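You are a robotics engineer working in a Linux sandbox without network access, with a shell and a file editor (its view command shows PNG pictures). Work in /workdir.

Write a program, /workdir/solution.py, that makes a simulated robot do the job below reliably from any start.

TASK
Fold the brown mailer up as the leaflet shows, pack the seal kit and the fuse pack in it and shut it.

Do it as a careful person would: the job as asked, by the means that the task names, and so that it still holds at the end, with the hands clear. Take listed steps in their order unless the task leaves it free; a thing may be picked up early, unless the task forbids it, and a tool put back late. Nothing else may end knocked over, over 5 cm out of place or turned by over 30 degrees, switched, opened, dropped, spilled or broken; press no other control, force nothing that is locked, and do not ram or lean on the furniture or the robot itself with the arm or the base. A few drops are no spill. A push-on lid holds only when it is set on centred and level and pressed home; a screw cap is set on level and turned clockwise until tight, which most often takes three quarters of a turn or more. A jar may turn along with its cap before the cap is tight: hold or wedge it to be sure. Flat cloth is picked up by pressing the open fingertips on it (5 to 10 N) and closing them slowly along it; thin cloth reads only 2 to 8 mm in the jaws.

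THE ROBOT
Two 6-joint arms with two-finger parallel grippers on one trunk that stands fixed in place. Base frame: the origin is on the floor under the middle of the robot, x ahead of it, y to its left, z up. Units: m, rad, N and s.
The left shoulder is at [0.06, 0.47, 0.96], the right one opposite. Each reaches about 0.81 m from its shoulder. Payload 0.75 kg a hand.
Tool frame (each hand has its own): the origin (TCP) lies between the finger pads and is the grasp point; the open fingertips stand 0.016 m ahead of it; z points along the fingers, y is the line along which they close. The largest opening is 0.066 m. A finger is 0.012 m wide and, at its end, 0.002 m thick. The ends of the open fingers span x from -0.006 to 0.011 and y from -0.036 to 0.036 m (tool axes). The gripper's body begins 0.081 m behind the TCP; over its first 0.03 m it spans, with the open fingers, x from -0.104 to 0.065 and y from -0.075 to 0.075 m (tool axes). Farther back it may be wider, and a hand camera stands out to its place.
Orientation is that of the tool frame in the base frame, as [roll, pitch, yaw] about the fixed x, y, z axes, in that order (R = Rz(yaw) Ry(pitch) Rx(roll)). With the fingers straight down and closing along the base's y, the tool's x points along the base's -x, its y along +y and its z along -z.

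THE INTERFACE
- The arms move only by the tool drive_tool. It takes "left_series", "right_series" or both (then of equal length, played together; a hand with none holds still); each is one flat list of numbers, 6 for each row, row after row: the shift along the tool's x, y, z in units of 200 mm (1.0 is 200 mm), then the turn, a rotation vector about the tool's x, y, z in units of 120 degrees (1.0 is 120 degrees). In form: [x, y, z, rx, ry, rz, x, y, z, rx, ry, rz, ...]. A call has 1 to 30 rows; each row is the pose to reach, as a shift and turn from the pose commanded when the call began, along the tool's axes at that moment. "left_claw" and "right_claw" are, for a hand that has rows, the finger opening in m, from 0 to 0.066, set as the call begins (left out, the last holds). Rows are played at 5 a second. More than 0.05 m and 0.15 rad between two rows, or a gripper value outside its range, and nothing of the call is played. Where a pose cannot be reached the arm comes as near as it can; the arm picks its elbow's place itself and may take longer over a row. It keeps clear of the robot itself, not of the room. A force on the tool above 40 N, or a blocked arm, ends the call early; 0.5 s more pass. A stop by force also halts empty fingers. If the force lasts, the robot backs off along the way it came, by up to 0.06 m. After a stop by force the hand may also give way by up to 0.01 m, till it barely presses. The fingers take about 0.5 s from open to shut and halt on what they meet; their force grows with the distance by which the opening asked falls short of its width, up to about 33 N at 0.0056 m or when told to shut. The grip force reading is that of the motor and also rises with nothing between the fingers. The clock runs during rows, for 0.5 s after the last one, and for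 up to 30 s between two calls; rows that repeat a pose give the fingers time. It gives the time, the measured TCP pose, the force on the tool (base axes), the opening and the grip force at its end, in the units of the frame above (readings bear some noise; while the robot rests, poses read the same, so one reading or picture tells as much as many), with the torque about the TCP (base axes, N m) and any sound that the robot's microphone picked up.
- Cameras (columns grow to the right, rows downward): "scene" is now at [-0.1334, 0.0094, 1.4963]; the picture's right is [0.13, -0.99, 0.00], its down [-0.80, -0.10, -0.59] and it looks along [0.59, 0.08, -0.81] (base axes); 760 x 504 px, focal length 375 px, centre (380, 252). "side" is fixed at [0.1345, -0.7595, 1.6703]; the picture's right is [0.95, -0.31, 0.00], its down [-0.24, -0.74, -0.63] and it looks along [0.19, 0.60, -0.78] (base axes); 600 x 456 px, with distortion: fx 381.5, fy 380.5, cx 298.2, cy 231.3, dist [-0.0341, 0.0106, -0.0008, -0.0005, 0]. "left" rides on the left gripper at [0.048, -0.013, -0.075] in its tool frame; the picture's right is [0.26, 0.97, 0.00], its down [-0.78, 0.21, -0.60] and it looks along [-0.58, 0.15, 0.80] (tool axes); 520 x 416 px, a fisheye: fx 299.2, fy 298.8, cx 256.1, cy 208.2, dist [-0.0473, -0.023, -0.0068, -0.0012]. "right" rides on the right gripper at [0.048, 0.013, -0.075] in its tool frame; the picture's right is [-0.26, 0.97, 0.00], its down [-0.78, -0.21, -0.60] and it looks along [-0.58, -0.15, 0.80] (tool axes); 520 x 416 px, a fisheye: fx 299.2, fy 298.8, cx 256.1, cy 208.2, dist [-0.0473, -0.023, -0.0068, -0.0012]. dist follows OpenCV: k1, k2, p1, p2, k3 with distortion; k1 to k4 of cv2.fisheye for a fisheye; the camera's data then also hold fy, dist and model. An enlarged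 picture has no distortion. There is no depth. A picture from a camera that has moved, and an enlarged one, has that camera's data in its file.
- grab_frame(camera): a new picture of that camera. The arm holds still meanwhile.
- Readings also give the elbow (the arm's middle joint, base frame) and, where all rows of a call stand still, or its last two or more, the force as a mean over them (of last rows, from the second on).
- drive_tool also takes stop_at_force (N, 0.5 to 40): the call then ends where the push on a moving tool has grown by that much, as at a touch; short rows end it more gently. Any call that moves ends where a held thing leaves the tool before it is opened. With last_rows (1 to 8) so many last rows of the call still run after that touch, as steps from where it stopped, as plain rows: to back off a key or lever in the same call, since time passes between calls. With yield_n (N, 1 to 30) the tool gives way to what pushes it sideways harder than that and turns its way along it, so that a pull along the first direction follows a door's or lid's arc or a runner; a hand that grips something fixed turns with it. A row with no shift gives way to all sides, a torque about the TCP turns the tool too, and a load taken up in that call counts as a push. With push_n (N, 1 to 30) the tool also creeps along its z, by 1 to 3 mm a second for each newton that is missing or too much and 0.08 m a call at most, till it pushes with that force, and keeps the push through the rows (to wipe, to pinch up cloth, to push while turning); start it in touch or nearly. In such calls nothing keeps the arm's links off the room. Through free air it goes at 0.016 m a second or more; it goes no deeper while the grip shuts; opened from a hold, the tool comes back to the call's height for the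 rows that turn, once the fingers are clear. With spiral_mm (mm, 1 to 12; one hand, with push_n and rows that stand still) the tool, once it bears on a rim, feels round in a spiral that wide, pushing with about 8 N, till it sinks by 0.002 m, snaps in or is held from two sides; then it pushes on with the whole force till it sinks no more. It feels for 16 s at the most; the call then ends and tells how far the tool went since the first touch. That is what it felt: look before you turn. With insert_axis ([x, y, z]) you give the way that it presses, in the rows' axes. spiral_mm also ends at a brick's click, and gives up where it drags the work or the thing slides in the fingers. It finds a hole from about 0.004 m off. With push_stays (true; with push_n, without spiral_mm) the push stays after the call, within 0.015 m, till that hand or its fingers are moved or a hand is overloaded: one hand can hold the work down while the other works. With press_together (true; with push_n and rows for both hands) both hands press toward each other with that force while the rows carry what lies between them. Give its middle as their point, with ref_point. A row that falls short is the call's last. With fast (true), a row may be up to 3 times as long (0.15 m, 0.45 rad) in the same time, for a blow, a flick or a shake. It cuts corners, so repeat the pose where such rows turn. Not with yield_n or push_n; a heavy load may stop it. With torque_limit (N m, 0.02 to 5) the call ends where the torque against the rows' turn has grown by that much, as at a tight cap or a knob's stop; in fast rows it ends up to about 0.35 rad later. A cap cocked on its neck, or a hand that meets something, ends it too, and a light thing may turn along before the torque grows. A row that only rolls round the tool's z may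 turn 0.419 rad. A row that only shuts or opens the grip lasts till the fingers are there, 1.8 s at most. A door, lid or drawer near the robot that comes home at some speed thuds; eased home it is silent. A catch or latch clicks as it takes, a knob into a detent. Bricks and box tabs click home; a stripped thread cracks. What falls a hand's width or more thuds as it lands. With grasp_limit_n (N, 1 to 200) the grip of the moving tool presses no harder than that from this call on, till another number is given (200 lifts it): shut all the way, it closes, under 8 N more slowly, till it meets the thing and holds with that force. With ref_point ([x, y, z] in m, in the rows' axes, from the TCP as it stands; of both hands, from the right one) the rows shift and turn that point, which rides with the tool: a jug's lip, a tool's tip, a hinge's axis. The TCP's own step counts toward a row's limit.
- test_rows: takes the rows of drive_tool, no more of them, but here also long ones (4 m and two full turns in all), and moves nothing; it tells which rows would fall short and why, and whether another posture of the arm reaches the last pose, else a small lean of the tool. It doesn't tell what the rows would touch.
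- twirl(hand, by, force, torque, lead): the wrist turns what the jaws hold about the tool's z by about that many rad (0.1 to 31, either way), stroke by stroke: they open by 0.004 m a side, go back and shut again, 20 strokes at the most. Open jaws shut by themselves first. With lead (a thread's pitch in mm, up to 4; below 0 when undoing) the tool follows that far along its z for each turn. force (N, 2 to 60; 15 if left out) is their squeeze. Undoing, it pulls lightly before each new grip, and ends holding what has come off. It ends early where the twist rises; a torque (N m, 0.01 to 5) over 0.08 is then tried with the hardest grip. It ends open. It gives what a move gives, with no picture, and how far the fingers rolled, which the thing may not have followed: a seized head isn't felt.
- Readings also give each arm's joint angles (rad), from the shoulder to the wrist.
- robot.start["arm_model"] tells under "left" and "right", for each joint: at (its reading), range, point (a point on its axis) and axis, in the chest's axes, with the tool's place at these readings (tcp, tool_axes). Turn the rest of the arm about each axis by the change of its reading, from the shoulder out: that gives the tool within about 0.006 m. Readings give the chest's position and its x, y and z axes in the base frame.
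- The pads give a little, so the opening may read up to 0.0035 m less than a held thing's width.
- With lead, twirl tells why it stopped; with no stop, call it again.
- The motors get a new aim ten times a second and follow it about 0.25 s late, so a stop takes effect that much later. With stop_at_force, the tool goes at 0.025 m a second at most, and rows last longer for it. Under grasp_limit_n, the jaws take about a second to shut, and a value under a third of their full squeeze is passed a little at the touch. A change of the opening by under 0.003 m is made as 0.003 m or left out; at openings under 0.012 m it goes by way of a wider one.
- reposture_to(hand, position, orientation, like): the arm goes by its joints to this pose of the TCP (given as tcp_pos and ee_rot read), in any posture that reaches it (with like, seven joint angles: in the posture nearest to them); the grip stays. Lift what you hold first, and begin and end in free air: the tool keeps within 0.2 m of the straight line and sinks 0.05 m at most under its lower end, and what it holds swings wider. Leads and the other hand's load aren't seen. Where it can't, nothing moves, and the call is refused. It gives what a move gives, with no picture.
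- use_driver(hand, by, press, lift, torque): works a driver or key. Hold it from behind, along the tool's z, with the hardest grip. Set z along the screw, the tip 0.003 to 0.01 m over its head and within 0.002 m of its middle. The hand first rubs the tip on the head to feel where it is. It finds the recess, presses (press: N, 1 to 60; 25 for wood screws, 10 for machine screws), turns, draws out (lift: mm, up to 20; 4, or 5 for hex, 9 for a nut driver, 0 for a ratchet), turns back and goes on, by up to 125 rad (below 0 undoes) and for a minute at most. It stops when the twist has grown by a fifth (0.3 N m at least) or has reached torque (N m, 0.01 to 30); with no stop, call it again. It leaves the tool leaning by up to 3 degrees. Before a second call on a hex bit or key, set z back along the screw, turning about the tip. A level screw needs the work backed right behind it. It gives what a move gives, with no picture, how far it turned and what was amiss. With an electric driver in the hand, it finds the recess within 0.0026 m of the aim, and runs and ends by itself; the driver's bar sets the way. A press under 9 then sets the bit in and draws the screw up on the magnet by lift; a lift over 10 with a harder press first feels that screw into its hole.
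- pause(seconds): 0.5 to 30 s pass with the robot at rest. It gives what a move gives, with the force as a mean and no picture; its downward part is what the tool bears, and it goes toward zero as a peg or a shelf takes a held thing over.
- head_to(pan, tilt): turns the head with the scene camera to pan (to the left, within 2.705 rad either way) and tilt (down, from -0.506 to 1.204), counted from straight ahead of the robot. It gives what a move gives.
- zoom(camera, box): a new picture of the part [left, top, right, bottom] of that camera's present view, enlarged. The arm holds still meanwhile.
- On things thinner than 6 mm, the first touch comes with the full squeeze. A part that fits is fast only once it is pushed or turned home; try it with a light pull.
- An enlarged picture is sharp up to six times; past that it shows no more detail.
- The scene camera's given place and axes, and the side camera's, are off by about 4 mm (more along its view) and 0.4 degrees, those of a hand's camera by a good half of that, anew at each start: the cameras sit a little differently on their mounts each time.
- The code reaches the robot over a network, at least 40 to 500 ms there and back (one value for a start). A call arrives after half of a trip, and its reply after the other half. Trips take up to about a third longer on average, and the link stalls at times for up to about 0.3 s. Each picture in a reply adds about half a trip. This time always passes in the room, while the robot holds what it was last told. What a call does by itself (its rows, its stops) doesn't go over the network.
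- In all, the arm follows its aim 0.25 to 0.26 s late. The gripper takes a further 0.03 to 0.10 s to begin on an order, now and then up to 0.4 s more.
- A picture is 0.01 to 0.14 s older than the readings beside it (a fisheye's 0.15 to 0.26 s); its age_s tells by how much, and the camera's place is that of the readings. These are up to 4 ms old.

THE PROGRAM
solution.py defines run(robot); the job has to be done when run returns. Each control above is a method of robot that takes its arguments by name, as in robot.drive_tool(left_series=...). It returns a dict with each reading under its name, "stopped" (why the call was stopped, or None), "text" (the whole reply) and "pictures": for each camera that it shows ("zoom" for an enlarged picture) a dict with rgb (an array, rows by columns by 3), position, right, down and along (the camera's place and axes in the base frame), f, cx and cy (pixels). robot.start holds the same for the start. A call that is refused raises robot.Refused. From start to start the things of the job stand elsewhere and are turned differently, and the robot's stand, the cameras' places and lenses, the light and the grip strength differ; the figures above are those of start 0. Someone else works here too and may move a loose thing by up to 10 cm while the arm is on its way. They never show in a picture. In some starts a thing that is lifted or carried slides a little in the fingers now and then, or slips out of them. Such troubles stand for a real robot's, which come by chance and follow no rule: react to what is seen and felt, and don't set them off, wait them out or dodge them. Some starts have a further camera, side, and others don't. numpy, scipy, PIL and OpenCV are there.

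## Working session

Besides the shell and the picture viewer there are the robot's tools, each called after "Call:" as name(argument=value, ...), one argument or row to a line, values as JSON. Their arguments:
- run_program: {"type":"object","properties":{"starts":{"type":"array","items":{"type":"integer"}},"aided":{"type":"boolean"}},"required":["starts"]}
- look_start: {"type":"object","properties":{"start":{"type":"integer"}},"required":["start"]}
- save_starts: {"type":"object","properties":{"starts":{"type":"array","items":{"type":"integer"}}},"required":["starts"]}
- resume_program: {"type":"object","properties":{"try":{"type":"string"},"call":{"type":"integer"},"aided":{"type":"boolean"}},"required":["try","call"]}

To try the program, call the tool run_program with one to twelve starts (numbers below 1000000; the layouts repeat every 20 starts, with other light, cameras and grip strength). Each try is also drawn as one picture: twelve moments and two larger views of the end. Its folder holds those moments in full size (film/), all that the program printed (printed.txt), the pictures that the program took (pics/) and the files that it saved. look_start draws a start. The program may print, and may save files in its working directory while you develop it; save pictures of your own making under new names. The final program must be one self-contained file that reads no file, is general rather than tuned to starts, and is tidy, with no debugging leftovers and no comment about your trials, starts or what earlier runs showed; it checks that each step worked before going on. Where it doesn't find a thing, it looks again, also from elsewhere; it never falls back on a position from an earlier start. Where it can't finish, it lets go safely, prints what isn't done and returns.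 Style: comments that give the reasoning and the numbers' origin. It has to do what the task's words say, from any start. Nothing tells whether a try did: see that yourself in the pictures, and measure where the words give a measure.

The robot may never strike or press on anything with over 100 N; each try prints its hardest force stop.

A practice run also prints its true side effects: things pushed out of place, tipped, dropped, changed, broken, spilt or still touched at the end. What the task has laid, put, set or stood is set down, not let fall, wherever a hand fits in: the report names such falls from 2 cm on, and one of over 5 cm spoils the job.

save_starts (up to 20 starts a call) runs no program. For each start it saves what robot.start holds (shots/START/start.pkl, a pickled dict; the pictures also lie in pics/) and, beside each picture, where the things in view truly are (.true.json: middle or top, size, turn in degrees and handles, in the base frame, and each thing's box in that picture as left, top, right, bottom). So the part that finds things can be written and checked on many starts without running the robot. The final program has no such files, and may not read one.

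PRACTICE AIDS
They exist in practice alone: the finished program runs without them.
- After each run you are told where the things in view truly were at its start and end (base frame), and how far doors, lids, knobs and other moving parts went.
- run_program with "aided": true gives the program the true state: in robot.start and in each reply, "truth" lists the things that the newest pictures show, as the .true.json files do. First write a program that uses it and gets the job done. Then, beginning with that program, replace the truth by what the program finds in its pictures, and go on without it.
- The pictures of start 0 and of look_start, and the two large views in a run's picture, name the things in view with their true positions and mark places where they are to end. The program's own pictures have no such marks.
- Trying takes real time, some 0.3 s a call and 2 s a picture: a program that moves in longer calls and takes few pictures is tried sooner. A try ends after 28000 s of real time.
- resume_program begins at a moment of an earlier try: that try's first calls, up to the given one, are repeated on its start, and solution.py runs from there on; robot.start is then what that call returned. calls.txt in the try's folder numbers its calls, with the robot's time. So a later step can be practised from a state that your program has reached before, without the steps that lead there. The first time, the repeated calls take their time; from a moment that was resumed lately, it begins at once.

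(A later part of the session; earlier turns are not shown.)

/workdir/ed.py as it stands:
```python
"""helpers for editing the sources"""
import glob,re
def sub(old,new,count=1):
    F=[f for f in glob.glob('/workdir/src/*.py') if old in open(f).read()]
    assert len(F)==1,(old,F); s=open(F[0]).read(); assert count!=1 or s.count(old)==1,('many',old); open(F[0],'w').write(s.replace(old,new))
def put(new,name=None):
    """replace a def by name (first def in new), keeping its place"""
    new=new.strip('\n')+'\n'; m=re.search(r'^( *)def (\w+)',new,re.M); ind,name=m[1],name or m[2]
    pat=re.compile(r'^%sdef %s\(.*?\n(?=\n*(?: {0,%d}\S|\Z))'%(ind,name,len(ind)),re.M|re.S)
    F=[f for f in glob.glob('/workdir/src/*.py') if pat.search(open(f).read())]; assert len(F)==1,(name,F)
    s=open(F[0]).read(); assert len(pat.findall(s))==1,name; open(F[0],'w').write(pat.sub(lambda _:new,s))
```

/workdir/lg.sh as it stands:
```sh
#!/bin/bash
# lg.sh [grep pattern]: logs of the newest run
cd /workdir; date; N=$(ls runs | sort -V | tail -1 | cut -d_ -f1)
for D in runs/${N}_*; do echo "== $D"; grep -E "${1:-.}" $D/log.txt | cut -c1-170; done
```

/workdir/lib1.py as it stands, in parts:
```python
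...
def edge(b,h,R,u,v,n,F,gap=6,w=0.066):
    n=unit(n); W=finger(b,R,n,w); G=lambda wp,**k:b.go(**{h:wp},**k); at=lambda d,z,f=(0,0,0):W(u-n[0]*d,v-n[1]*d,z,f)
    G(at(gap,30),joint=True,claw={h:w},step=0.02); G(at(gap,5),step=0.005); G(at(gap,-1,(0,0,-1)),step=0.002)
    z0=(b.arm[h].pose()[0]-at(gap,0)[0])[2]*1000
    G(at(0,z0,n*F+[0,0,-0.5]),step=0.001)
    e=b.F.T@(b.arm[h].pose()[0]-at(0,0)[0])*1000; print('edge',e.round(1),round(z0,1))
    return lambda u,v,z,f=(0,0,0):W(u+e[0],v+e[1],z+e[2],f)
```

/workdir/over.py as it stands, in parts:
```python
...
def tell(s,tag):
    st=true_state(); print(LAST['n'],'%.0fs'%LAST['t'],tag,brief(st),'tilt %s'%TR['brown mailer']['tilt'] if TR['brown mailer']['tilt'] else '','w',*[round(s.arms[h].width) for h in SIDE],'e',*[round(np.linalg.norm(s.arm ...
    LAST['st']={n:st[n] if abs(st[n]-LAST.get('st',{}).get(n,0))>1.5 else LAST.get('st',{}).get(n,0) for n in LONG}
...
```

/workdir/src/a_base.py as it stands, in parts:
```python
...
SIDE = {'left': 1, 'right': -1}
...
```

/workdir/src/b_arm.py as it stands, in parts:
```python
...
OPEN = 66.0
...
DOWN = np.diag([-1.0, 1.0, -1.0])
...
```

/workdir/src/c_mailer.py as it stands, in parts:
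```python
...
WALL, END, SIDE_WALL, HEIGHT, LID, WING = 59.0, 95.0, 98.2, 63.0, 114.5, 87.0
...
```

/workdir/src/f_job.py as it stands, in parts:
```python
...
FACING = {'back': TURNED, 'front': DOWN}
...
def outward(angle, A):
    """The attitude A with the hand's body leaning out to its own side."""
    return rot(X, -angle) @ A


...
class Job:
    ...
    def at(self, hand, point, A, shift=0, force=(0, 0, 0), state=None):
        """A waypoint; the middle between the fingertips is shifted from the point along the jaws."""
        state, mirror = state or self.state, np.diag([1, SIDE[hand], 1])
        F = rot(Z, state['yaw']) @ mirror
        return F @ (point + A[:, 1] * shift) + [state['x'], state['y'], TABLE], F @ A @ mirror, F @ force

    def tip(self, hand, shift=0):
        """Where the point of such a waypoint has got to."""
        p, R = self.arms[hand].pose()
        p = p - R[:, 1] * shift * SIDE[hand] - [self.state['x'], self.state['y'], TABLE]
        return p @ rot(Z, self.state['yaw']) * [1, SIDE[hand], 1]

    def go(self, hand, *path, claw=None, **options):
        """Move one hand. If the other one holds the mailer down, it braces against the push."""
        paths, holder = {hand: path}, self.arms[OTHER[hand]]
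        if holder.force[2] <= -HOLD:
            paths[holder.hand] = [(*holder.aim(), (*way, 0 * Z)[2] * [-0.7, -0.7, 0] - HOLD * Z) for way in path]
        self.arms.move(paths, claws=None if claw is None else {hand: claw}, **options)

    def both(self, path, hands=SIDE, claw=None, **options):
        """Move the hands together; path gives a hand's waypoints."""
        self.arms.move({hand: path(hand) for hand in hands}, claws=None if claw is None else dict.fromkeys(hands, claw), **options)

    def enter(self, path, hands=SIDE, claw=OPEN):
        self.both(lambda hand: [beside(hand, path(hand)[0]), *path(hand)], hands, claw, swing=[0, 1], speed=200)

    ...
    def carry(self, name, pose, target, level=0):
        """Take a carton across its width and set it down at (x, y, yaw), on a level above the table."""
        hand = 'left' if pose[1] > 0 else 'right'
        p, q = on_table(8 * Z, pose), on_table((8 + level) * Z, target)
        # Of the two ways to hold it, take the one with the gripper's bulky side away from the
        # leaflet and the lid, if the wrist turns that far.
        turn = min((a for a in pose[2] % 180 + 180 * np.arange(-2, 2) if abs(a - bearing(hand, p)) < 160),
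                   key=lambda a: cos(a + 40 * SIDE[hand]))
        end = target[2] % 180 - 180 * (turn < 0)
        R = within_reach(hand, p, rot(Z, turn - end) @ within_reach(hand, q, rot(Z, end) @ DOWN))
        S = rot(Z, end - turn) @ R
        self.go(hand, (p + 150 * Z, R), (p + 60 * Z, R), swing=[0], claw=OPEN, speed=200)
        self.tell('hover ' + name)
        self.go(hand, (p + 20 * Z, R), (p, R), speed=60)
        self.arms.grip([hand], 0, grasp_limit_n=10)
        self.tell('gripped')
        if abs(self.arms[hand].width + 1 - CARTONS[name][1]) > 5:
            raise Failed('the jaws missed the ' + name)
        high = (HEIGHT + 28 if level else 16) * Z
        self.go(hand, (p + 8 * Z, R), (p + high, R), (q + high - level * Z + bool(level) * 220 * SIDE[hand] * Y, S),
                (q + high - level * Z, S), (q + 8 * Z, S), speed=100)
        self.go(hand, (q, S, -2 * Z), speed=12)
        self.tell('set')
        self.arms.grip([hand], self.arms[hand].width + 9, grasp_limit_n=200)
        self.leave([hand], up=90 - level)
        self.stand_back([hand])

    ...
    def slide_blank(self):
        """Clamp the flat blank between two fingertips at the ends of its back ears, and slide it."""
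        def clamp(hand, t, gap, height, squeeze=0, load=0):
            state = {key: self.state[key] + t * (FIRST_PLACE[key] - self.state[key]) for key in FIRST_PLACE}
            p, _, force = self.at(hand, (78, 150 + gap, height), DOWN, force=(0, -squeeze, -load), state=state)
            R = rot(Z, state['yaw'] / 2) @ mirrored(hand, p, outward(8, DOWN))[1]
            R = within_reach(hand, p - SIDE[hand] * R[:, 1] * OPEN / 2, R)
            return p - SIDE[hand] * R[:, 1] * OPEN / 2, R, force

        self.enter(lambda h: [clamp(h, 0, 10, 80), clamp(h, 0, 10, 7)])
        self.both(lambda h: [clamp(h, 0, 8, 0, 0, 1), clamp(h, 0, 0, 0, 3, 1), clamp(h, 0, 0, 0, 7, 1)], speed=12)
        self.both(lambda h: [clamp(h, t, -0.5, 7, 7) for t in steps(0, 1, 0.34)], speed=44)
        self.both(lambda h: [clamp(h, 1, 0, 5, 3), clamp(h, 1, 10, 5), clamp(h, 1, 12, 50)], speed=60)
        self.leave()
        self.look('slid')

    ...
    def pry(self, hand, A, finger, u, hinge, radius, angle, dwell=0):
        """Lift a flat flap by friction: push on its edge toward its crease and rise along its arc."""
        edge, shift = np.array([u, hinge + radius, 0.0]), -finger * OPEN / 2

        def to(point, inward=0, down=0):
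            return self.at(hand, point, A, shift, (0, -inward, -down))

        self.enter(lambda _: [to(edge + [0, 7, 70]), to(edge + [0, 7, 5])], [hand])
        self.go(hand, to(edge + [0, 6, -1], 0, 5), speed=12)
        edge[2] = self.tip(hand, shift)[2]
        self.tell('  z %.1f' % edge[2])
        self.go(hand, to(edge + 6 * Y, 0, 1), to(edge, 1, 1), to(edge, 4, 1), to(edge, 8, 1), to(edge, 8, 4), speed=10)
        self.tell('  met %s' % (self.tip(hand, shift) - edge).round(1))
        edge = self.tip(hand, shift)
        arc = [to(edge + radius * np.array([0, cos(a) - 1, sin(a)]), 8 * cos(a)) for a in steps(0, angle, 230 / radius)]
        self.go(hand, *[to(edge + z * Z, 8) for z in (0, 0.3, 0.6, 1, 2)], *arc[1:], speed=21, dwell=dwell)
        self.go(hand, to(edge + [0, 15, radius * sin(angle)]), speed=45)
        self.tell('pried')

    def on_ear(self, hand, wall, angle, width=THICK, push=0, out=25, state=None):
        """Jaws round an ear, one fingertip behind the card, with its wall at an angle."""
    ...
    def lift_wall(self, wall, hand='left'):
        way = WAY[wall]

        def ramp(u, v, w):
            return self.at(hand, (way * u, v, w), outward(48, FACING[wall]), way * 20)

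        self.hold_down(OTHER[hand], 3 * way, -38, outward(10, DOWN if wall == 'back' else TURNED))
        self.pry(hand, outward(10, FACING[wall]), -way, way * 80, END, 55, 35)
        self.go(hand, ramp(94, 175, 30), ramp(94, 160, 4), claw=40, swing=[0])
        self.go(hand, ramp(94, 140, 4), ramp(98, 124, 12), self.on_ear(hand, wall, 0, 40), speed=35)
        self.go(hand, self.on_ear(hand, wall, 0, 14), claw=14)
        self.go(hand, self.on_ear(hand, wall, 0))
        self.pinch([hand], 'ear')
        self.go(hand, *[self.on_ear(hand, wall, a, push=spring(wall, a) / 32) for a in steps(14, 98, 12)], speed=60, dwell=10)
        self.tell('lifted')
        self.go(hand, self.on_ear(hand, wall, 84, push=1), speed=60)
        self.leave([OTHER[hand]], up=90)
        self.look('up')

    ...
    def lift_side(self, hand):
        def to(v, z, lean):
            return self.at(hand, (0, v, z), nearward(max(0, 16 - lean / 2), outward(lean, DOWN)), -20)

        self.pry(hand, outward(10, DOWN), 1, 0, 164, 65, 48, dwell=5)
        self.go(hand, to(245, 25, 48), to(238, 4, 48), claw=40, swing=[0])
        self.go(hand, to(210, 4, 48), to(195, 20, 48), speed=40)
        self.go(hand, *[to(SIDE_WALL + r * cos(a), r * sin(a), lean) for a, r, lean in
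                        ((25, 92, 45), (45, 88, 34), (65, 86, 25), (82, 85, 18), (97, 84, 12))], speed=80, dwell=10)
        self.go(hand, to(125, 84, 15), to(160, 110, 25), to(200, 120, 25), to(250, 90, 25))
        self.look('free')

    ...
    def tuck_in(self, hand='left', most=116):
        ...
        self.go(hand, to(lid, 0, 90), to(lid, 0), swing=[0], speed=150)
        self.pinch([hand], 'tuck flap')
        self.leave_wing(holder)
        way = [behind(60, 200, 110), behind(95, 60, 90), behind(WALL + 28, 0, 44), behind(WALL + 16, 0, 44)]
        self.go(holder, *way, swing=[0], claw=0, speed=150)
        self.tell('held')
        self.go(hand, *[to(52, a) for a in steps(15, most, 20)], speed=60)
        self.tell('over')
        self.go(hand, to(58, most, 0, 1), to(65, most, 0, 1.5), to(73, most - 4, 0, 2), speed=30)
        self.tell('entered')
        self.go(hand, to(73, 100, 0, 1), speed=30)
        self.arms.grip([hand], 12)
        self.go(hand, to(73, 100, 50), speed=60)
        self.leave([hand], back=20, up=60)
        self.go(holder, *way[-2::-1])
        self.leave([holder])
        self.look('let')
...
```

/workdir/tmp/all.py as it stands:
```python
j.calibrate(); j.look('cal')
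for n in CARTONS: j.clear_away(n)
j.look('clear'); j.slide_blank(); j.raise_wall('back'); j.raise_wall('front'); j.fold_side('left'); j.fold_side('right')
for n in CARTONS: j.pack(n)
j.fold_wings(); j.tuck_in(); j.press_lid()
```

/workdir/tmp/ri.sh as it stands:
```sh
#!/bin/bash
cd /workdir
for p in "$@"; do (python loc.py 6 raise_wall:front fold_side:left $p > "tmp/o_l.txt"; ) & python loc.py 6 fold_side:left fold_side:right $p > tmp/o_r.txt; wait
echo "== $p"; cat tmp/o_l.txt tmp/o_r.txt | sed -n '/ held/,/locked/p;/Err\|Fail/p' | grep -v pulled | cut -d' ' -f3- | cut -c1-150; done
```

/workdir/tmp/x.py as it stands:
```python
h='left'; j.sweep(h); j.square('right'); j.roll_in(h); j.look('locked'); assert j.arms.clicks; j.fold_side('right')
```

```bash
cd /workdir && tmp/ri.sh "kt=1.25 ki=1.0" && python real.py stay=056_start8:160 tmp/x.py
```

```text
== kt=1.25 ki=1.0
held [-3.8 69.5 71.3] 409 -0 -0.3 | lfe=90 lbe=92 lo=89 lt=38 li=52  w 40 0 e 4 2
down [-4.  85.2 70.6] 409 -1 -0.3 | lbe=90 lo=90 lt=41 li=48  w 32 3 e 7 3
bent [-2.6 84.7 66.3] 410 -2 -0.3 | back=90 lt=62 li=50  w 33 3 e 5 4
over [-2.9 69.9 51.8] 410 -2 -0.3 | lo=89 lt=66 li=65  w 32 3 e 6 4
low 410 -2 0.3 | front=82 back=81 lt=74 li=84 rbe=-6  w 32 30 e 2 0
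pinched 411 -10 0.0 | lo=90 li=106  w 9 30 e 2 0
dragged 412 -11 -0.6 |   w 9 30 e 4 0
locked 360 252 21.6 | lo=86 lt=51 li=87 rfe=-6 ro=4 rt=6 ri=6 tilt 50 w 40 30 e 0 0
held [-4.5 68.3 70.7] 414 -13 0.3 | rfe=90 rbe=90 ro=90 rt=42 ri=48  w 0 40 e 2 4
down [-2.9 86.  72.5] 414 -12 0.6 | rt=36 ri=40  w 0 32 e 2 9
bent [-1.3 85.2 66.7] 414 -12 0.6 | rt=62 ri=46  w 0 33 e 2 5
over [-2.2 70.  52.2] 414 -12 0.6 | rt=68 ri=62  w 0 32 e 2 7
low 414 -11 0.6 | ro=88 rt=75 ri=82  w 0 32 e 0 2
> 35 heard click, click
pinched 414 -3 0.6 | ro=90 rt=90 ri=91  w 0 9 e 0 2
dragged 415 -3 0.9 |   w 0 9 e 0 3
locked 415 -3 0.9 |   w 0 40 e 0 0
```

Call:
resume_program(
  try="056_start8",
  call=160,
  aided=true,
)

```text
start 8: the program ran to its end; ended at 552 s after 73 calls; force stops 0; side effects: none; picture: runs/072_start8/film.png
truly, at the start (base frame, m): brown mailer middle [0.254, -0.029, 0.741], turned -66.0 degrees; seal kit middle [0.517, 0.317, 0.749], turned 60.0 degrees; brown mailer inside top [0.257, -0.027, 0.743], turned -66.0 degrees; fuse pack middle [0.529, -0.331, 0.749], turned 45.0 degrees; brown mailer left back ear middle [0.287, 0.118, 0.741], turned to 0.0 degrees (shut 90.0, open 0.0); brown mailer left lid wing middle [0.374, 0.145, 0.741], turned to 0.0 degrees (shut 90.0, open 0.0); brown mailer back wall middle [0.337, 0.008, 0.741], turned to -0.0 degrees (shut 90.0, open 0.0); brown mailer lid middle [0.418, 0.043, 0.741], turned to -0.0 degrees (shut 90.0, open 0.0); brown mailer right wall top middle [0.32, -0.18, 0.741], turned to 0.0 degrees (shut 90.0, open 0.0); brown mailer right outer wall middle [0.306, -0.148, 0.741], turned to -0.0 degrees (shut 90.0, open 0.0); brown mailer left outer wall middle [0.201, 0.09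, 0.741], turned to -0.0 degrees (shut 90.0, open 0.0); brown mailer right inner wall middle [0.333, -0.211, 0.741], turned to 0.0 degrees (shut 90.0, open 0.0); brown mailer left wall top middle [0.187, 0.122, 0.741], turned to 0.0 degrees (shut 90.0, open 0.0); brown mailer right back ear middle [0.384, -0.104, 0.741], turned to 0.0 degrees (shut 90.0, open 0.0); brown mailer right front ear middle [0.221, -0.176, 0.741], turned to -0.0 degrees (shut 90.0, open 0.0); brown mailer tuck flap middle [0.496, 0.077, 0.741], turned to -0.0 degrees (shut 90.0, open 0.0)
truly, at the end (base frame, m): brown mailer middle [0.419, -0.002, 0.741], turned -89.0 degrees; seal kit middle [0.421, 0.399, 0.749], turned 91.0 degrees; brown mailer inside top [0.423, -0.002, 0.743], turned -89.0 degrees; fuse pack middle [0.424, -0.393, 0.749], turned 90.0 degrees; brown mailer right lid wing middle [0.499, -0.112, 0.859], turned to 0.1 degrees (shut 90.0, open 0.0); brown mailer right wall top middle [0.42, -0.098, 0.805], turned to 80.5 degrees (shut 90.0, open 0.0); brown mailer left lid wing middle [0.496, 0.109, 0.859], turned to 0.0 degrees (shut 90.0, open 0.0); brown mailer right outer wall middle [0.42, -0.101, 0.773], turned to 89.6 degrees (shut 90.0, open 0.0); brown mailer left wall top middle [0.418, 0.093, 0.805], turned to 80.7 degrees (shut 90.0, open 0.0); brown mailer right front ear middle [0.388, -0.098, 0.772], turned to 90.0 degrees (shut 90.0, open 0.0); brown mailer right inner wall middle [0.42, -0.094, 0.775], turned to 98.8 degrees (shut 90.0, open 0.0); brown mailer left outer wall middle [0.418, 0.096, 0.773], turned to 89.6 degrees (shut 90.0, open 0.0); brown mailer left front ear middle [0.385, 0.092, 0.772], turned to 89.5 degrees (shut 90.0, open 0.0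); brown mailer left inner wall middle [0.418, 0.089, 0.775], turned to 98.6 degrees (shut 90.0, open 0.0); brown mailer left back ear middle [0.45, 0.093, 0.772], turned to 89.5 degrees (shut 90.0, open 0.0); brown mailer lid middle [0.498, -0.001, 0.858], turned to -20.4 degrees (shut 90.0, open 0.0)
truly, parts that move: brown mailer left back ear turns from 90 (shut) to 0 (open) degrees: 0 at the start, 0 to 117.2 on the way, 89.5 at the end; brown mailer left lid wing turns from 90 (shut) to 0 (open) degrees: 0 at the start, 0 to 0 on the way, 0 at the end; brown mailer back wall turns from 90 (shut) to 0 (open) degrees: -0 at the start, -0 to 90.6 on the way, 90.2 at the end; brown mailer lid turns from 90 (shut) to 0 (open) degrees: -0 at the start, -20.6 to -0 on the way, -20.4 at the end; brown mailer right wall top turns from 90 (shut) to 0 (open) degrees: 0 at the start, -0.1 to 99.2 on the way, 80.5 at the end; brown mailer right outer wall turns from 90 (shut) to 0 (open) degrees: -0 at the start, -0 to 90.4 on the way, 89.6 at the end; brown mailer left outer wall turns from 90 (shut) to 0 (open) degrees: -0 at the start, -0 to 98.4 on the way, 89.6 at the end; brown mailer right inner wall turns from 90 (shut) to 0 (open) degrees: 0 at the start, 0 to 110.3 on the way, 98.8 at the end
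```

```bash
cd /workdir && ./lg.sh
```

```text
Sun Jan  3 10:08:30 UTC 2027
== runs/072_start8
165 384s held [-4.3 66.7 70.2] 415 -1 0.0 | front=71 back=68 lid=-21 lfe=116 lbe=116 lo=98 lt=49 li=30 rfe=-9 rbe=-9  w 40 0 e 4 4
169 393s pulled 415 -1 0.0 | front=81 lfe=150 lbe=113 li=35  w 40 4 e 3 4
175 403s pulled 415 -2 0.3 | front=89 back=67 lfe=90 lbe=90 lo=90 lt=51 li=46  w 40 2 e 2 3
STOP 176 stopped in row 2 (left hand): the held thing left the tool; the commanded pose is now the 
178 409s down [-3.8 85.8 60.9] 415 -2 0.6 | lo=87 lt=91 li=30  w 34 2 e 4 3
180 417s bent [-3.8 85.  59.4] 415 -2 0.6 | lt=98 li=28  w 36 2 e 4 3
181 420s over [-12.   69.   44.8] 414 -3 0.9 | li=40  w 32 2 e 5 3
185 428s low 415 -1 1.2 | back=90 lo=89 li=62  w 32 30 e 6 2
186 430s pinched 417 -8 0.3 | lt=71 li=109  w 10 30 e 5 2
  > 188 heard click, click
189 435s dragged 415 -8 0.5 | lt=80 li=100  w 12 30 e 9 2
192 440s locked 416 -10 0.5 |   w 40 30 e 1 2
198 463s ear 416 -10 0.5 | rbe=152  w 0 0 e 3 2
202 477s ear 416 -10 0.5 | rfe=172 rbe=88  w 0 0 e 3 3
205 482s ears 416 -10 0.5 | rfe=101  w 0 0 e 3 2
207 487s   z -0.2 416 -10 0.5 |   w 0 66 e 3 2
208 489s   met [-1.7  3.6  0.1] 416 -10 0.5 |   w 0 66 e 3 4
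210 497s pried 416 -10 0.5 | rt=3 ri=11  w 0 66 e 3 2
215 509s free 416 -10 0.5 | ro=90 rt=6 ri=13  w 0 40 e 3 1
218 518s held [-4.3 68.8 65.4] 416 -10 0.5 | rbe=91 rt=70 ri=28  w 0 40 e 3 2
220 522s down [-3.6 85.9 61.7] 416 -10 0.5 | rt=95 ri=17  w 0 34 e 3 3
222 530s bent [-3.4 85.7 60.4] 416 -10 0.5 | rt=99  w 0 34 e 3 3
223 532s over [-7.7 69.5 48.3] 416 -10 0.5 | rfe=97 ri=30  w 0 32 e 3 1
226 540s low 416 -10 0.5 | rfe=93 ri=60  w 0 32 e 1 5
227 542s pinched 419 -2 1.5 | rfe=90 rt=70 ri=110  w 0 10 e 1 4
  > 229 heard click, click
230 547s dragged 419 -4 0.9 | rt=80 ri=100  w 0 12 e 1 9
233 552s locked 419 -2 0.6 |   w 0 40 e 1 1
```

```bash
cd /workdir && cat > tmp/e.py <<'EOF'
from ed import *
sub("""            p, _, force = self.at(hand, (78, 150 + gap, height), DOWN,""","""            p, _, force = self.at(hand, (78, 150 + gap, table[hand] + height), DOWN,""")
sub("""        self.enter(lambda h: [clamp(h, 0, 10, 80), clamp(h, 0, 10, 7)])
        self.both(lambda h: [clamp(h, 0, 8, 0, 0, 1), clamp(h, 0, 0, 0, 3, 1), clamp(h, 0, 0, 0, 7, 1)], speed=12)
""","""        table = dict.fromkeys(SIDE, 0)
        self.enter(lambda h: [clamp(h, 0, 10, 80), clamp(h, 0, 9, 6)])
        self.both(lambda h: [clamp(h, 0, 8, -1, 0, 5)], speed=12)
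        table = {hand: self.tip(hand, -OPEN / 2)[2] for hand in SIDE}
        self.both(lambda h: [clamp(h, 0, 8, 0, 0, 1), clamp(h, 0, 0, 0, 3, 1), clamp(h, 0, 0, 0, 7, 1), clamp(h, 0, 0, 0, 7, 3)], speed=12)
""")
sub("""        self.tell('pried')
""","""        self.tell('pried')
        return edge[2]
""")
sub("""        self.pry(hand, outward(10, FACING[wall]), -way, way * 80, END, 55, 35)
        self.go(hand, ramp(94, 175, 30), ramp(94, 160, 4), claw=40, swing=[0])
        self.go(hand, ramp(94, 140, 4), ramp(98, 124, 12), self.on_ear(hand, wall, 0, 40), speed=35)
""","""        low = self.pry(hand, outward(10, FACING[wall]), -way, way * 80, END, 55, 46) + 7
        self.go(hand, ramp(94, 175, 30), ramp(94, 160, low), claw=40, swing=[0])
        self.go(hand, ramp(94, 140, low), ramp(98, 124, 14), self.on_ear(hand, wall, 0, 40), speed=35)
""")
sub("""        self.pry(hand, outward(10, DOWN), 1, 0, 164, 65, 48, dwell=5)
        self.go(hand, to(245, 25, 48), to(238, 4, 48), claw=40, swing=[0])
        self.go(hand, to(210, 4, 48), to(195, 20, 48), speed=40)
""","""        low = self.pry(hand, outward(10, DOWN), 1, 0, 164, 65, 52, dwell=5) + 6
        self.go(hand, to(245, 25, 48), to(238, low, 48), claw=40, swing=[0])
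        self.go(hand, to(210, low, 48), to(195, 20, 48), speed=40)
""")
sub("to(58, most, 0, 1), to(65, most, 0, 1.5), to(73, most - 4, 0, 2)","to(58, most, 0, 1), to(65, 113, 0, 1.5), to(73, 105, 0, 2)")
sub("(q + high - level * Z, S), (q + 8 * Z, S), speed=100)","(q + high - level * Z, S), (q + 8 * Z, S), speed=100, laden=True)")
EOF
PYTHONPATH=. python tmp/e.py && python real.py tmp/all.py && sed -n 1,30p loc.py
```

```text
"""loc.py start from_snapshot steps... [-v az,el,span,first,last,n,z] [k=v]"""
import sys,glob,pickle,time,traceback
from sim import Sim
import os; os.system('rm -f tmp/a.png'); A=sys.argv[1:]; st=int(A[0]); P={a.split('=')[0]:float(a.split('=')[1]) for a in A if '=' in a}; view=A[A.index('-v')+1] if '-v' in A else None
G={}; exec(''.join(open(f).read() for f in sorted(glob.glob('src/*.py')))+open('over.py').read(),G)
s=Sim(st,**P); s.view=view
if P.get('clear',1) and A[1]=='-':
    for n,y in(('seal kit',.4),('fuse pack',-.4)): s.d.joint(n).qpos[:2]=.5,y*1.15
if A[1]!='-': s.load(pickle.load(open(f'tmp/snap_{st}_{A[1]}.pkl','rb')))
if A[1]=='-':
    for h in('left','right'): s.reposture_to(h,[.33,.52*G['SIDE'][h],.976],[3.1416,0,3.1416])
    s.start=s.out()
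s.n=0; j=G['Job'](G['Spy'](s)); j.look('begin'); t=time.time()
for h in j.arms.arm: j.arms[h].command=s.qc[h]
for h in j.arms.arm: j.arms[h].shift=G['np'].array([0,-P.get('dv',0)*G['SIDE'][h],-P.get('dz',0)*0])
G['DZ']=P.get('dz',0)
os0=j.over_side; j.over_side=lambda h,v,z,*a,**k:os0(h,v,z+P.get('dz',0),*a,**k)
try:
    for a in A[2:]:
        if a=='-v': break
        if '=' in a: continue
        f,*args=a.split(':'); getattr(j,f)(*[x.replace('-',' ') for x in args])
        if not set(P)-{'trace','near'}: pickle.dump(s.save(),open(f'tmp/snap_{st}_{a}.pkl','wb'))
except Exception: print(traceback.format_exc()[-300:])
print('real %.0fs'%(time.time()-t))
if view:
    v=[float(x) for x in view.split(',')]; s.sheet('tmp/a.png',v[0],v[1],(0,v[7] if len(v)>7 else 0,v[6] if len(v)>6 else 70),v[2],int(v[5]) if len(v)>5 else 12,calls=v[3:5] or None)
```

Call:
run_program(
  starts=[3,9,11,18],
  aided=true,
)

```text
start 3: the program ran to its end; ended at 667 s after 277 calls; force stops 0; side effects: none; picture: runs/073_start3/film.png
truly, at the start (base frame, m): brown mailer middle [0.366, 0.125, 0.741], turned -60.0 degrees; seal kit middle [0.358, 0.451, 0.749], turned 67.0 degrees; brown mailer inside top [0.369, 0.127, 0.743], turned -60.0 degrees; fuse pack middle [0.369, -0.286, 0.749], turned -44.0 degrees; brown mailer left outer wall middle [0.302, 0.238, 0.741], turned to -0.0 degrees (shut 90.0, open 0.0); brown mailer left back ear middle [0.384, 0.275, 0.741], turned to 0.0 degrees (shut 90.0, open 0.0); brown mailer left wall top middle [0.285, 0.269, 0.741], turned to 0.0 degrees (shut 90.0, open 0.0); brown mailer left inner wall middle [0.268, 0.299, 0.741], turned to 0.0 degrees (shut 90.0, open 0.0); brown mailer right front ear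 middle [0.348, -0.024, 0.741], turned to -0.0 degrees (shut 90.0, open 0.0); brown mailer left front ear middle [0.229, 0.187, 0.741], turned to -0.0 degrees (shut 90.0, open 0.0); brown mailer back wall middle [0.445, 0.17, 0.741], turned to -0.0 degrees (shut 90.0, open 0.0); brown mailer front wall middle [0.287, 0.081, 0.741], turned to 0.0 degrees (shut 90.0, open 0.0); brown mailer left lid wing middle [0.468, 0.31, 0.741], turned to 0.0 degrees (shut 90.0, open 0.0); brown mailer right outer wall middle [0.43, 0.012, 0.741], turned to -0.0 degrees (shut 90.0, open 0.0); brown mailer lid middle [0.522, 0.214, 0.741], turned to -0.0 degrees (shut 90.0, open 0.0); brown mailer right wall top middle [0.447, -0.018, 0.741], turned to 0.0 degrees (shut 90.0, open 0.0)
truly, at the end (base frame, m): brown mailer middle [0.498, 0.094, 0.741], turned -105.0 degrees; seal kit middle [0.463, 0.087, 0.752], turned 75.0 degrees; brown mailer inside top [0.502, 0.093, 0.743], turned -105.0 degrees; fuse pack middle [0.46, 0.079, 0.771], turned -105.0 degrees; brown mailer left lid wing middle [0.521, 0.179, 0.824], turned to 88.0 degrees (shut 90.0, open 0.0); brown mailer left front ear middle [0.491, 0.195, 0.772], turned to 89.5 degrees (shut 90.0, open 0.0); brown mailer left wall top middle [0.523, 0.186, 0.805], turned to 80.5 degrees (shut 90.0, open 0.0); brown mailer tuck flap middle [0.444, 0.109, 0.873], turned to 52.5 degrees (shut 90.0, open 0.0); brown mailer left outer wall middle [0.524, 0.189, 0.773], turned to 89.6 degrees (shut 90.0, open 0.0); brown mailer left inner wall middle [0.522, 0.182, 0.775], turned to 98.7 degrees (shut 90.0, open 0.0); brown mailer front wall middle [0.441, 0.11, 0.773], turned to 90.2 degrees (shut 90.0, open 0.0); brown mailer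 left back ear middle [0.554, 0.177, 0.772], turned to 89.5 degrees (shut 90.0, open 0.0); brown mailer lid middle [0.512, 0.09, 0.842], turned to 49.8 degrees (shut 90.0, open 0.0); brown mailer back wall middle [0.555, 0.079, 0.773], turned to 89.9 degrees (shut 90.0, open 0.0); brown mailer right lid wing middle [0.474, 0.01, 0.824], turned to 88.0 degrees (shut 90.0, open 0.0); brown mailer right front ear middle [0.441, 0.011, 0.772], turned to 89.5 degrees (shut 90.0, open 0.0)
truly, parts that move: brown mailer left outer wall turns from 90 (shut) to 0 (open) degrees: -0 at the start, -0 to 98.2 on the way, 89.6 at the end; brown mailer left back ear turns from 90 (shut) to 0 (open) degrees: 0 at the start, -28.5 to 125.9 on the way, 89.5 at the end; brown mailer left wall top turns from 90 (shut) to 0 (open) degrees: 0 at the start, 0 to 98.2 on the way, 80.5 at the end; brown mailer left inner wall turns from 90 (shut) to 0 (open) degrees: 0 at the start, 0 to 111.5 on the way, 98.7 at the end; brown mailer right front ear turns from 90 (shut) to 0 (open) degrees: -0 at the start, -25.2 to 172 on the way, 89.5 at the end; brown mailer left front ear turns from 90 (shut) to 0 (open) degrees: -0 at the start, -24.6 to 150.2 on the way, 89.5 at the end; brown mailer back wall turns from 90 (shut) to 0 (open) degrees: -0 at the start, -0 to 117.1 on the way, 89.9 at the end; brown mailer front wall turns from 90 (shut) to 0 (open) degrees: 0 at the start, 0 to 147.4 on the way, 90.2 at the end

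start 9: the program ran to its end; ended at 533 s after 250 calls; force stops 0; side effects: none; picture: runs/073_start9/film.png
truly, at the start (base frame, m): brown mailer middle [0.305, 0.026, 0.741], turned -87.0 degrees; seal kit middle [0.524, 0.311, 0.749], turned -143.0 degrees; brown mailer inside top [0.309, 0.026, 0.743], turned -87.0 degrees; fuse pack middle [0.54, -0.284, 0.749], turned -165.0 degrees; brown mailer right outer wall middle [0.313, -0.104, 0.741], turned to -0.0 degrees (shut 90.0, open 0.0); brown mailer right wall top middle [0.315, -0.138, 0.741], turned to 0.0 degrees (shut 90.0, open 0.0); brown mailer right inner wall middle [0.317, -0.173, 0.741], turned to 0.0 degrees (shut 90.0, open 0.0); brown mailer left back ear middle [0.387, 0.152, 0.741], turned to 0.0 degrees (shut 90.0, open 0.0); brown mailer right back ear middle [0.402, -0.089, 0.741], turned to 0.0 degrees (shut 90.0, open 0.0); brown mailer left inner wall middle [0.293, 0.225, 0.741], turned to 0.0 degrees (shut 90.0, open 0.0); brown mailer left wall top middle [0.295, 0.191, 0.741], turned to 0.0 degrees (shut 90.0, open 0.0); brown mailer left outer wall middle [0.298, 0.156, 0.741], turned to -0.0 degrees (shut 90.0, open 0.0); brown mailer right front ear middle [0.223, -0.1, 0.741], turned to -0.0 degrees (shut 90.0, open 0.0); brown mailer left lid wing middle [0.479, 0.147, 0.741], turned to 0.0 degrees (shut 90.0, open 0.0); brown mailer back wall middle [0.396, 0.032, 0.741], turned to -0.0 degrees (shut 90.0, open 0.0); brown mailer right lid wing middle [0.492, -0.073, 0.741], turned to 0.0 degrees (shut 90.0, open 0.0)
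truly, at the end (base frame, m): brown mailer middle [0.382, -0.276, 0.799], turned -59.0 degrees; seal kit middle [0.339, -0.107, 0.749], turned -92.0 degrees; brown mailer inside top [0.384, -0.275, 0.795], turned -59.0 degrees; fuse pack middle [0.424, -0.414, 0.749], turned -101.0 degrees; brown mailer right outer wall middle [0.463, -0.37, 0.803], turned to 41.6 degrees (shut 90.0, open 0.0); brown mailer right front ear middle [0.448, -0.342, 0.837], turned to 100.3 degrees (shut 90.0, open 0.0); brown mailer right wall top middle [0.496, -0.378, 0.809], turned to 31.1 degrees (shut 90.0, open 0.0); brown mailer right back ear middle [0.463, -0.339, 0.773], turned to 89.0 degrees (shut 90.0, open 0.0); brown mailer right inner wall middle [0.497, -0.347, 0.813], turned to 78.2 degrees (shut 90.0, open 0.0); brown mailer front wall middle [0.397, -0.267, 0.863], turned to 90.5 degrees (shut 90.0, open 0.0); brown mailer back wall middle [0.419, -0.253, 0.748], turned to 90.1 degrees (shut 90.0, open 0.0); brown mailer right lid wing middle [0.552, -0.302, 0.75], turned to -0.1 degrees (shut 90.0, open 0.0); brown mailer lid middle [0.494, -0.208, 0.75], turned to -17.5 degrees (shut 90.0, open 0.0); brown mailer left inner wall middle [0.362, -0.181, 0.806], turned to 98.9 degrees (shut 90.0, open 0.0); brown mailer left front ear middle [0.351, -0.184, 0.837], turned to 89.5 degrees (shut 90.0, open 0.0); brown mailer left outer wall middle [0.357, -0.176, 0.806], turned to 89.6 degrees (shut 90.0, open 0.0)
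truly, parts that move: brown mailer right outer wall turns from 90 (shut) to 0 (open) degrees: -0 at the start, -0 to 90.5 on the way, 41.6 at the end; brown mailer right wall top turns from 90 (shut) to 0 (open) degrees: 0 at the start, -1.3 to 60 on the way, 31.1 at the end; brown mailer right inner wall turns from 90 (shut) to 0 (open) degrees: 0 at the start, 0 to 139.5 on the way, 78.2 at the end; brown mailer left back ear turns from 90 (shut) to 0 (open) degrees: 0 at the start, -29.4 to 125.7 on the way, 89.5 at the end; brown mailer right back ear turns from 90 (shut) to 0 (open) degrees: 0 at the start, -28.7 to 155.8 on the way, 89 at the end; brown mailer left inner wall turns from 90 (shut) to 0 (open) degrees: 0 at the start, 0 to 111.5 on the way, 98.9 at the end; brown mailer left wall top turns from 90 (shut) to 0 (open) degrees: 0 at the start, 0 to 98.2 on the way, 80.3 at the end; brown mailer left outer wall turns from 90 (shut) to 0 (open) degrees: -0 at the start, -0 to 98 on the way, 89.6 at the end

start 11: the program ran to its end; ended at 558 s after 257 calls; force stops 0; side effects: fuse pack was let fall 3 cm into its place; picture: runs/073_start11/film.png
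truly, at the start (base frame, m): brown mailer middle [0.266, 0.01, 0.741], turned -118.0 degrees; seal kit middle [0.43, 0.32, 0.749], turned 166.0 degrees; brown mailer inside top [0.269, 0.008, 0.743], turned -118.0 degrees; fuse pack middle [0.39, -0.283, 0.749], turned -93.0 degrees; brown mailer right lid wing middle [0.372, -0.173, 0.741], turned to 0.0 degrees (shut 90.0, open 0.0); brown mailer right back ear middle [0.286, -0.139, 0.741], turned to 0.0 degrees (shut 90.0, open 0.0); brown mailer lid middle [0.424, -0.075, 0.741], turned to -0.0 degrees (shut 90.0, open 0.0); brown mailer tuck flap middle [0.499, -0.116, 0.741], turned to -0.0 degrees (shut 90.0, open 0.0); brown mailer back wall middle [0.345, -0.033, 0.741], turned to -0.0 degrees (shut 90.0, open 0.0); brown mailer left wall top middle [0.344, 0.155, 0.741], turned to 0.0 degrees (shut 90.0, open 0.0); brown mailer left outer wall middle [0.327, 0.125, 0.741], turned to -0.0 degrees (shut 90.0, open 0.0); brown mailer left inner wall middle [0.36, 0.185, 0.741], turned to 0.0 degrees (shut 90.0, open 0.0); brown mailer left front ear middle [0.245, 0.159, 0.741], turned to -0.0 degrees (shut 90.0, open 0.0); brown mailer right outer wall middle [0.204, -0.104, 0.741], turned to -0.0 degrees (shut 90.0, open 0.0); brown mailer right wall top middle [0.187, -0.135, 0.741], turned to 0.0 degrees (shut 90.0, open 0.0); brown mailer right inner wall middle [0.171, -0.165, 0.741], turned to 0.0 degrees (shut 90.0, open 0.0)
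truly, at the end (base frame, m): brown mailer middle [0.434, -0.256, 0.81], turned -28.0 degrees; seal kit middle [0.344, -0.143, 0.749], turned 94.0 degrees; brown mailer inside top [0.434, -0.254, 0.806], turned -28.0 degrees; fuse pack middle [0.394, -0.302, 0.749], turned -59.0 degrees; brown mailer front wall middle [0.45, -0.238, 0.871], turned to 91.2 degrees (shut 90.0, open 0.0); brown mailer right front ear middle [0.532, -0.279, 0.836], turned to 90.3 degrees (shut 90.0, open 0.0); brown mailer left front ear middle [0.365, -0.192, 0.855], turned to 89.5 degrees (shut 90.0, open 0.0); brown mailer right outer wall middle [0.551, -0.293, 0.8], turned to 44.1 degrees (shut 90.0, open 0.0); brown mailer left inner wall middle [0.369, -0.185, 0.823], turned to 99.4 degrees (shut 90.0, open 0.0); brown mailer left outer wall middle [0.362, -0.183, 0.824], turned to 89.7 degrees (shut 90.0, open 0.0); brown mailer right back ear middle [0.531, -0.269, 0.772], turned to 87.4 degrees (shut 90.0, open 0.0); brown mailer right wall top middle [0.583, -0.281, 0.801], turned to 31.3 degrees (shut 90.0, open 0.0); brown mailer left back ear middle [0.363, -0.182, 0.792], turned to 89.5 degrees (shut 90.0, open 0.0); brown mailer back wall middle [0.447, -0.219, 0.756], turned to 91.2 degrees (shut 90.0, open 0.0); brown mailer right inner wall middle [0.567, -0.254, 0.806], turned to 77.8 degrees (shut 90.0, open 0.0); brown mailer left wall top middle [0.38, -0.157, 0.828], turned to 79.9 degrees (shut 90.0, open 0.0)
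truly, parts that move: brown mailer right lid wing turns from 90 (shut) to 0 (open) degrees: 0 at the start, 0 to 0 on the way, -0 at the end; brown mailer right back ear turns from 90 (shut) to 0 (open) degrees: 0 at the start, -29.5 to 150.3 on the way, 87.4 at the end; brown mailer lid turns from 90 (shut) to 0 (open) degrees: -0 at the start, -39.2 to -0 on the way, -18 at the end; brown mailer tuck flap turns from 90 (shut) to 0 (open) degrees: -0 at the start, -0 to 0.1 on the way, 0.1 at the end; brown mailer back wall turns from 90 (shut) to 0 (open) degrees: -0 at the start, -0.1 to 116.7 on the way, 91.2 at the end; brown mailer left wall top turns from 90 (shut) to 0 (open) degrees: 0 at the start, 0 to 98.1 on the way, 79.9 at the end; brown mailer left outer wall turns from 90 (shut) to 0 (open) degrees: -0 at the start, -0 to 98.3 on the way, 89.7 at the end; brown mailer left inner wall turns from 90 (shut) to 0 (open) degrees: 0 at the start, 0 to 110.7 on the way, 99.4 at the end

start 18: the program ran to its end; ended at 120 s after 68 calls; force stops 0; side effects: none; picture: runs/073_start18/film.png
truly, at the start (base frame, m): brown mailer middle [0.326, 0.144, 0.741], turned -99.0 degrees; seal kit middle [0.476, 0.375, 0.749], turned 82.0 degrees; brown mailer inside top [0.33, 0.143, 0.743], turned -99.0 degrees; fuse pack middle [0.485, -0.337, 0.749], turned 172.0 degrees; brown mailer right inner wall middle [0.296, -0.053, 0.741], turned to 0.0 degrees (shut 90.0, open 0.0); brown mailer right wall top middle [0.301, -0.019, 0.741], turned to 0.0 degrees (shut 90.0, open 0.0); brown mailer right outer wall middle [0.307, 0.015, 0.741], turned to -0.0 degrees (shut 90.0, open 0.0); brown mailer right back ear middle [0.396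, 0.011, 0.741], turned to 0.0 degrees (shut 90.0, open 0.0); brown mailer right front ear middle [0.22, 0.038, 0.741], turned to -0.0 degrees (shut 90.0, open 0.0); brown mailer right lid wing middle [0.488, 0.008, 0.741], turned to 0.0 degrees (shut 90.0, open 0.0); brown mailer back wall middle [0.416, 0.13, 0.741], turned to -0.0 degrees (shut 90.0, open 0.0); brown mailer left outer wall middle [0.346, 0.272, 0.741], turned to -0.0 degrees (shut 90.0, open 0.0); brown mailer left wall top middle [0.351, 0.307, 0.741], turned to 0.0 degrees (shut 90.0, open 0.0); brown mailer left front ear middle [0.257, 0.277, 0.741], turned to -0.0 degrees (shut 90.0, open 0.0); brown mailer left back ear middle [0.433, 0.25, 0.741], turned to 0.0 degrees (shut 90.0, open 0.0); brown mailer left inner wall middle [0.356, 0.341, 0.741], turned to 0.0 degrees (shut 90.0, open 0.0)
truly, at the end (base frame, m): brown mailer middle [0.326, 0.144, 0.741], turned -99.0 degrees; seal kit middle [0.417, 0.472, 0.749], turned 91.0 degrees; brown mailer inside top [0.33, 0.143, 0.743], turned -99.0 degrees; fuse pack middle [0.435, -0.384, 0.749], turned 111.0 degrees; brown mailer left inner wall middle [0.356, 0.341, 0.741], turned to 0.0 degrees (shut 90.0, open 0.0); brown mailer left wall top middle [0.351, 0.307, 0.741], turned to 0.0 degrees (shut 90.0, open 0.0); brown mailer left outer wall middle [0.346, 0.272, 0.741], turned to -0.0 degrees (shut 90.0, open 0.0); brown mailer left front ear middle [0.257, 0.277, 0.741], turned to -0.0 degrees (shut 90.0, open 0.0); brown mailer right inner wall middle [0.296, -0.053, 0.741], turned to 0.0 degrees (shut 90.0, open 0.0); brown mailer left back ear middle [0.433, 0.25, 0.741], turned to 0.0 degrees (shut 90.0, open 0.0); brown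 mailer right wall top middle [0.301, -0.019, 0.741], turned to 0.0 degrees (shut 90.0, open 0.0); brown mailer right back ear middle [0.396, 0.011, 0.741], turned to 0.0 degrees (shut 90.0, open 0.0); brown mailer right lid wing middle [0.488, 0.008, 0.741], turned to 0.0 degrees (shut 90.0, open 0.0); brown mailer left lid wing middle [0.521, 0.226, 0.741], turned to 0.0 degrees (shut 90.0, open 0.0); brown mailer right outer wall middle [0.307, 0.015, 0.741], turned to -0.0 degrees (shut 90.0, open 0.0); brown mailer front wall middle [0.237, 0.158, 0.741], turned to 0.0 degrees (shut 90.0, open 0.0)
truly, parts that move: brown mailer right inner wall turns from 90 (shut) to 0 (open) degrees: 0 at the start, 0 to 0 on the way, 0 at the end; brown mailer right wall top turns from 90 (shut) to 0 (open) degrees: 0 at the start, 0 to 0 on the way, 0 at the end; brown mailer right outer wall turns from 90 (shut) to 0 (open) degrees: -0 at the start, -0 to -0 on the way, -0 at the end; brown mailer right back ear turns from 90 (shut) to 0 (open) degrees: 0 at the start, 0 to 0 on the way, 0 at the end; brown mailer right front ear turns from 90 (shut) to 0 (open) degrees: -0 at the start, -0 to -0 on the way, -0 at the end; brown mailer right lid wing turns from 90 (shut) to 0 (open) degrees: 0 at the start, 0 to 0 on the way, 0 at the end; brown mailer back wall turns from 90 (shut) to 0 (open) degrees: -0 at the start, -0 to -0 on the way, -0 at the end; brown mailer left outer wall turns from 90 (shut) to 0 (open) degrees: -0 at the start, -0 to -0 on the way, -0 at the end
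```

```bash
cd /workdir && ./lg.sh 'STOP|FAIL|Error|slid| back | front |locked|packed|shut| let|entered|failed|>'
```

```text
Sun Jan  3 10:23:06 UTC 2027
== runs/073_start11
79 126s slid 305 -1 -0.3 |   w 66 66 e 2 2
108 205s back 416 -4 -0.9 | back=79 lid=-18 lbe=-1 rbe=-10  w 24 24 e 1 1
138 285s front 418 -5 -0.5 | front=81 lfe=-2 rfe=-9  w 24 24 e 2 3
STOP 174 stopped in row 2 (left hand): the held thing left the tool; the commanded pose is now the 
  > 185 heard click, click
190 402s locked 420 -12 -0.6 |   w 40 30 e 1 2
231 505s locked 345 -147 4.5 | rbe=87 ro=52 rt=32 ri=79 tilt 78 w 0 40 e 1 2
244 534s packed 392 -312 30.2 |  tilt 78 w 62 40 e 2 2
256 558s packed 434 -256 62.3 |  tilt 83 w 62 56 e 2 1
FAILED a pose is out of the right arm's reach(1, array([ 0.29,  1.05,  0.44,  0.32,  2.18, -2.13]))
257 558s failed 434 -256 62.3 |  tilt 83 w 62 56 e 2 1
== runs/073_start18
STOP 67 stopped in row 14 (right hand): the held thing left the tool; the commanded pose is now th
FAILED stopped in row 14 (right hand): the held thing left the tool; the commanded pose is now the measured one
68 119s failed 326 144 -8.5 |   w 60 26 e 0 0
== runs/073_start3
71 126s slid 301 3 -0.6 |   w 66 66 e 2 3
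99 208s back 410 0 -0.5 | back=80 lid=-19 lbe=-1 rbe=-10  w 24 24 e 2 2
129 295s front 414 -1 -0.3 | front=81 lfe=-2 rfe=-9  w 24 24 e 5 2
STOP 165 stopped in row 2 (left hand): the held thing left the tool; the commanded pose is now the 
  > 177 heard click, click
181 421s locked 415 -10 -0.6 |   w 40 30 e 1 3
  > 218 heard click, click
222 533s locked 418 -2 -0.3 |   w 0 40 e 1 3
235 563s packed 416 -2 0.0 |   w 60 40 e 2 2
248 592s packed 416 -2 -0.3 |   w 60 56 e 2 4
266 638s entered 414 -5 1.2 | lid=73 tuck=91 tilt 6 w 5 0 e 4 3
273 652s let 470 181 -7.5 | lid=33 tuck=53 lw=86 rw=86  w 10 0 e 1 2
277 666s shut 498 94 -15.5 | lid=50 lw=88 rw=88  w 0 0 e 2 2
== runs/073_start9
79 122s slid 299 2 -0.6 |   w 66 66 e 2 3
107 198s back 408 0 -0.6 | back=80 lid=-19 lbe=-1 rbe=-10  w 24 24 e 1 1
137 277s front 409 -3 0.0 | front=81 lfe=-2 rfe=-9  w 24 24 e 2 3
  > 184 heard click, click
188 391s locked 411 -11 0.0 |   w 40 30 e 3 3
229 493s locked 341 -111 -1.5 | ro=52 rt=31 ri=79 tilt 76 w 0 39 e 5 3
242 522s packed 392 -274 26.6 | ro=53 tilt 77 w 61 39 e 1 4
STOP 249 stopped in row 4 (right hand): the held thing left the tool; the commanded pose is now the
FAILED stopped in row 4 (right hand): the held thing left the tool; the commanded pose is now the measured one
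250 533s failed 382 -276 31.3 | ro=42 tilt 77 w 61 21 e 0 0
```

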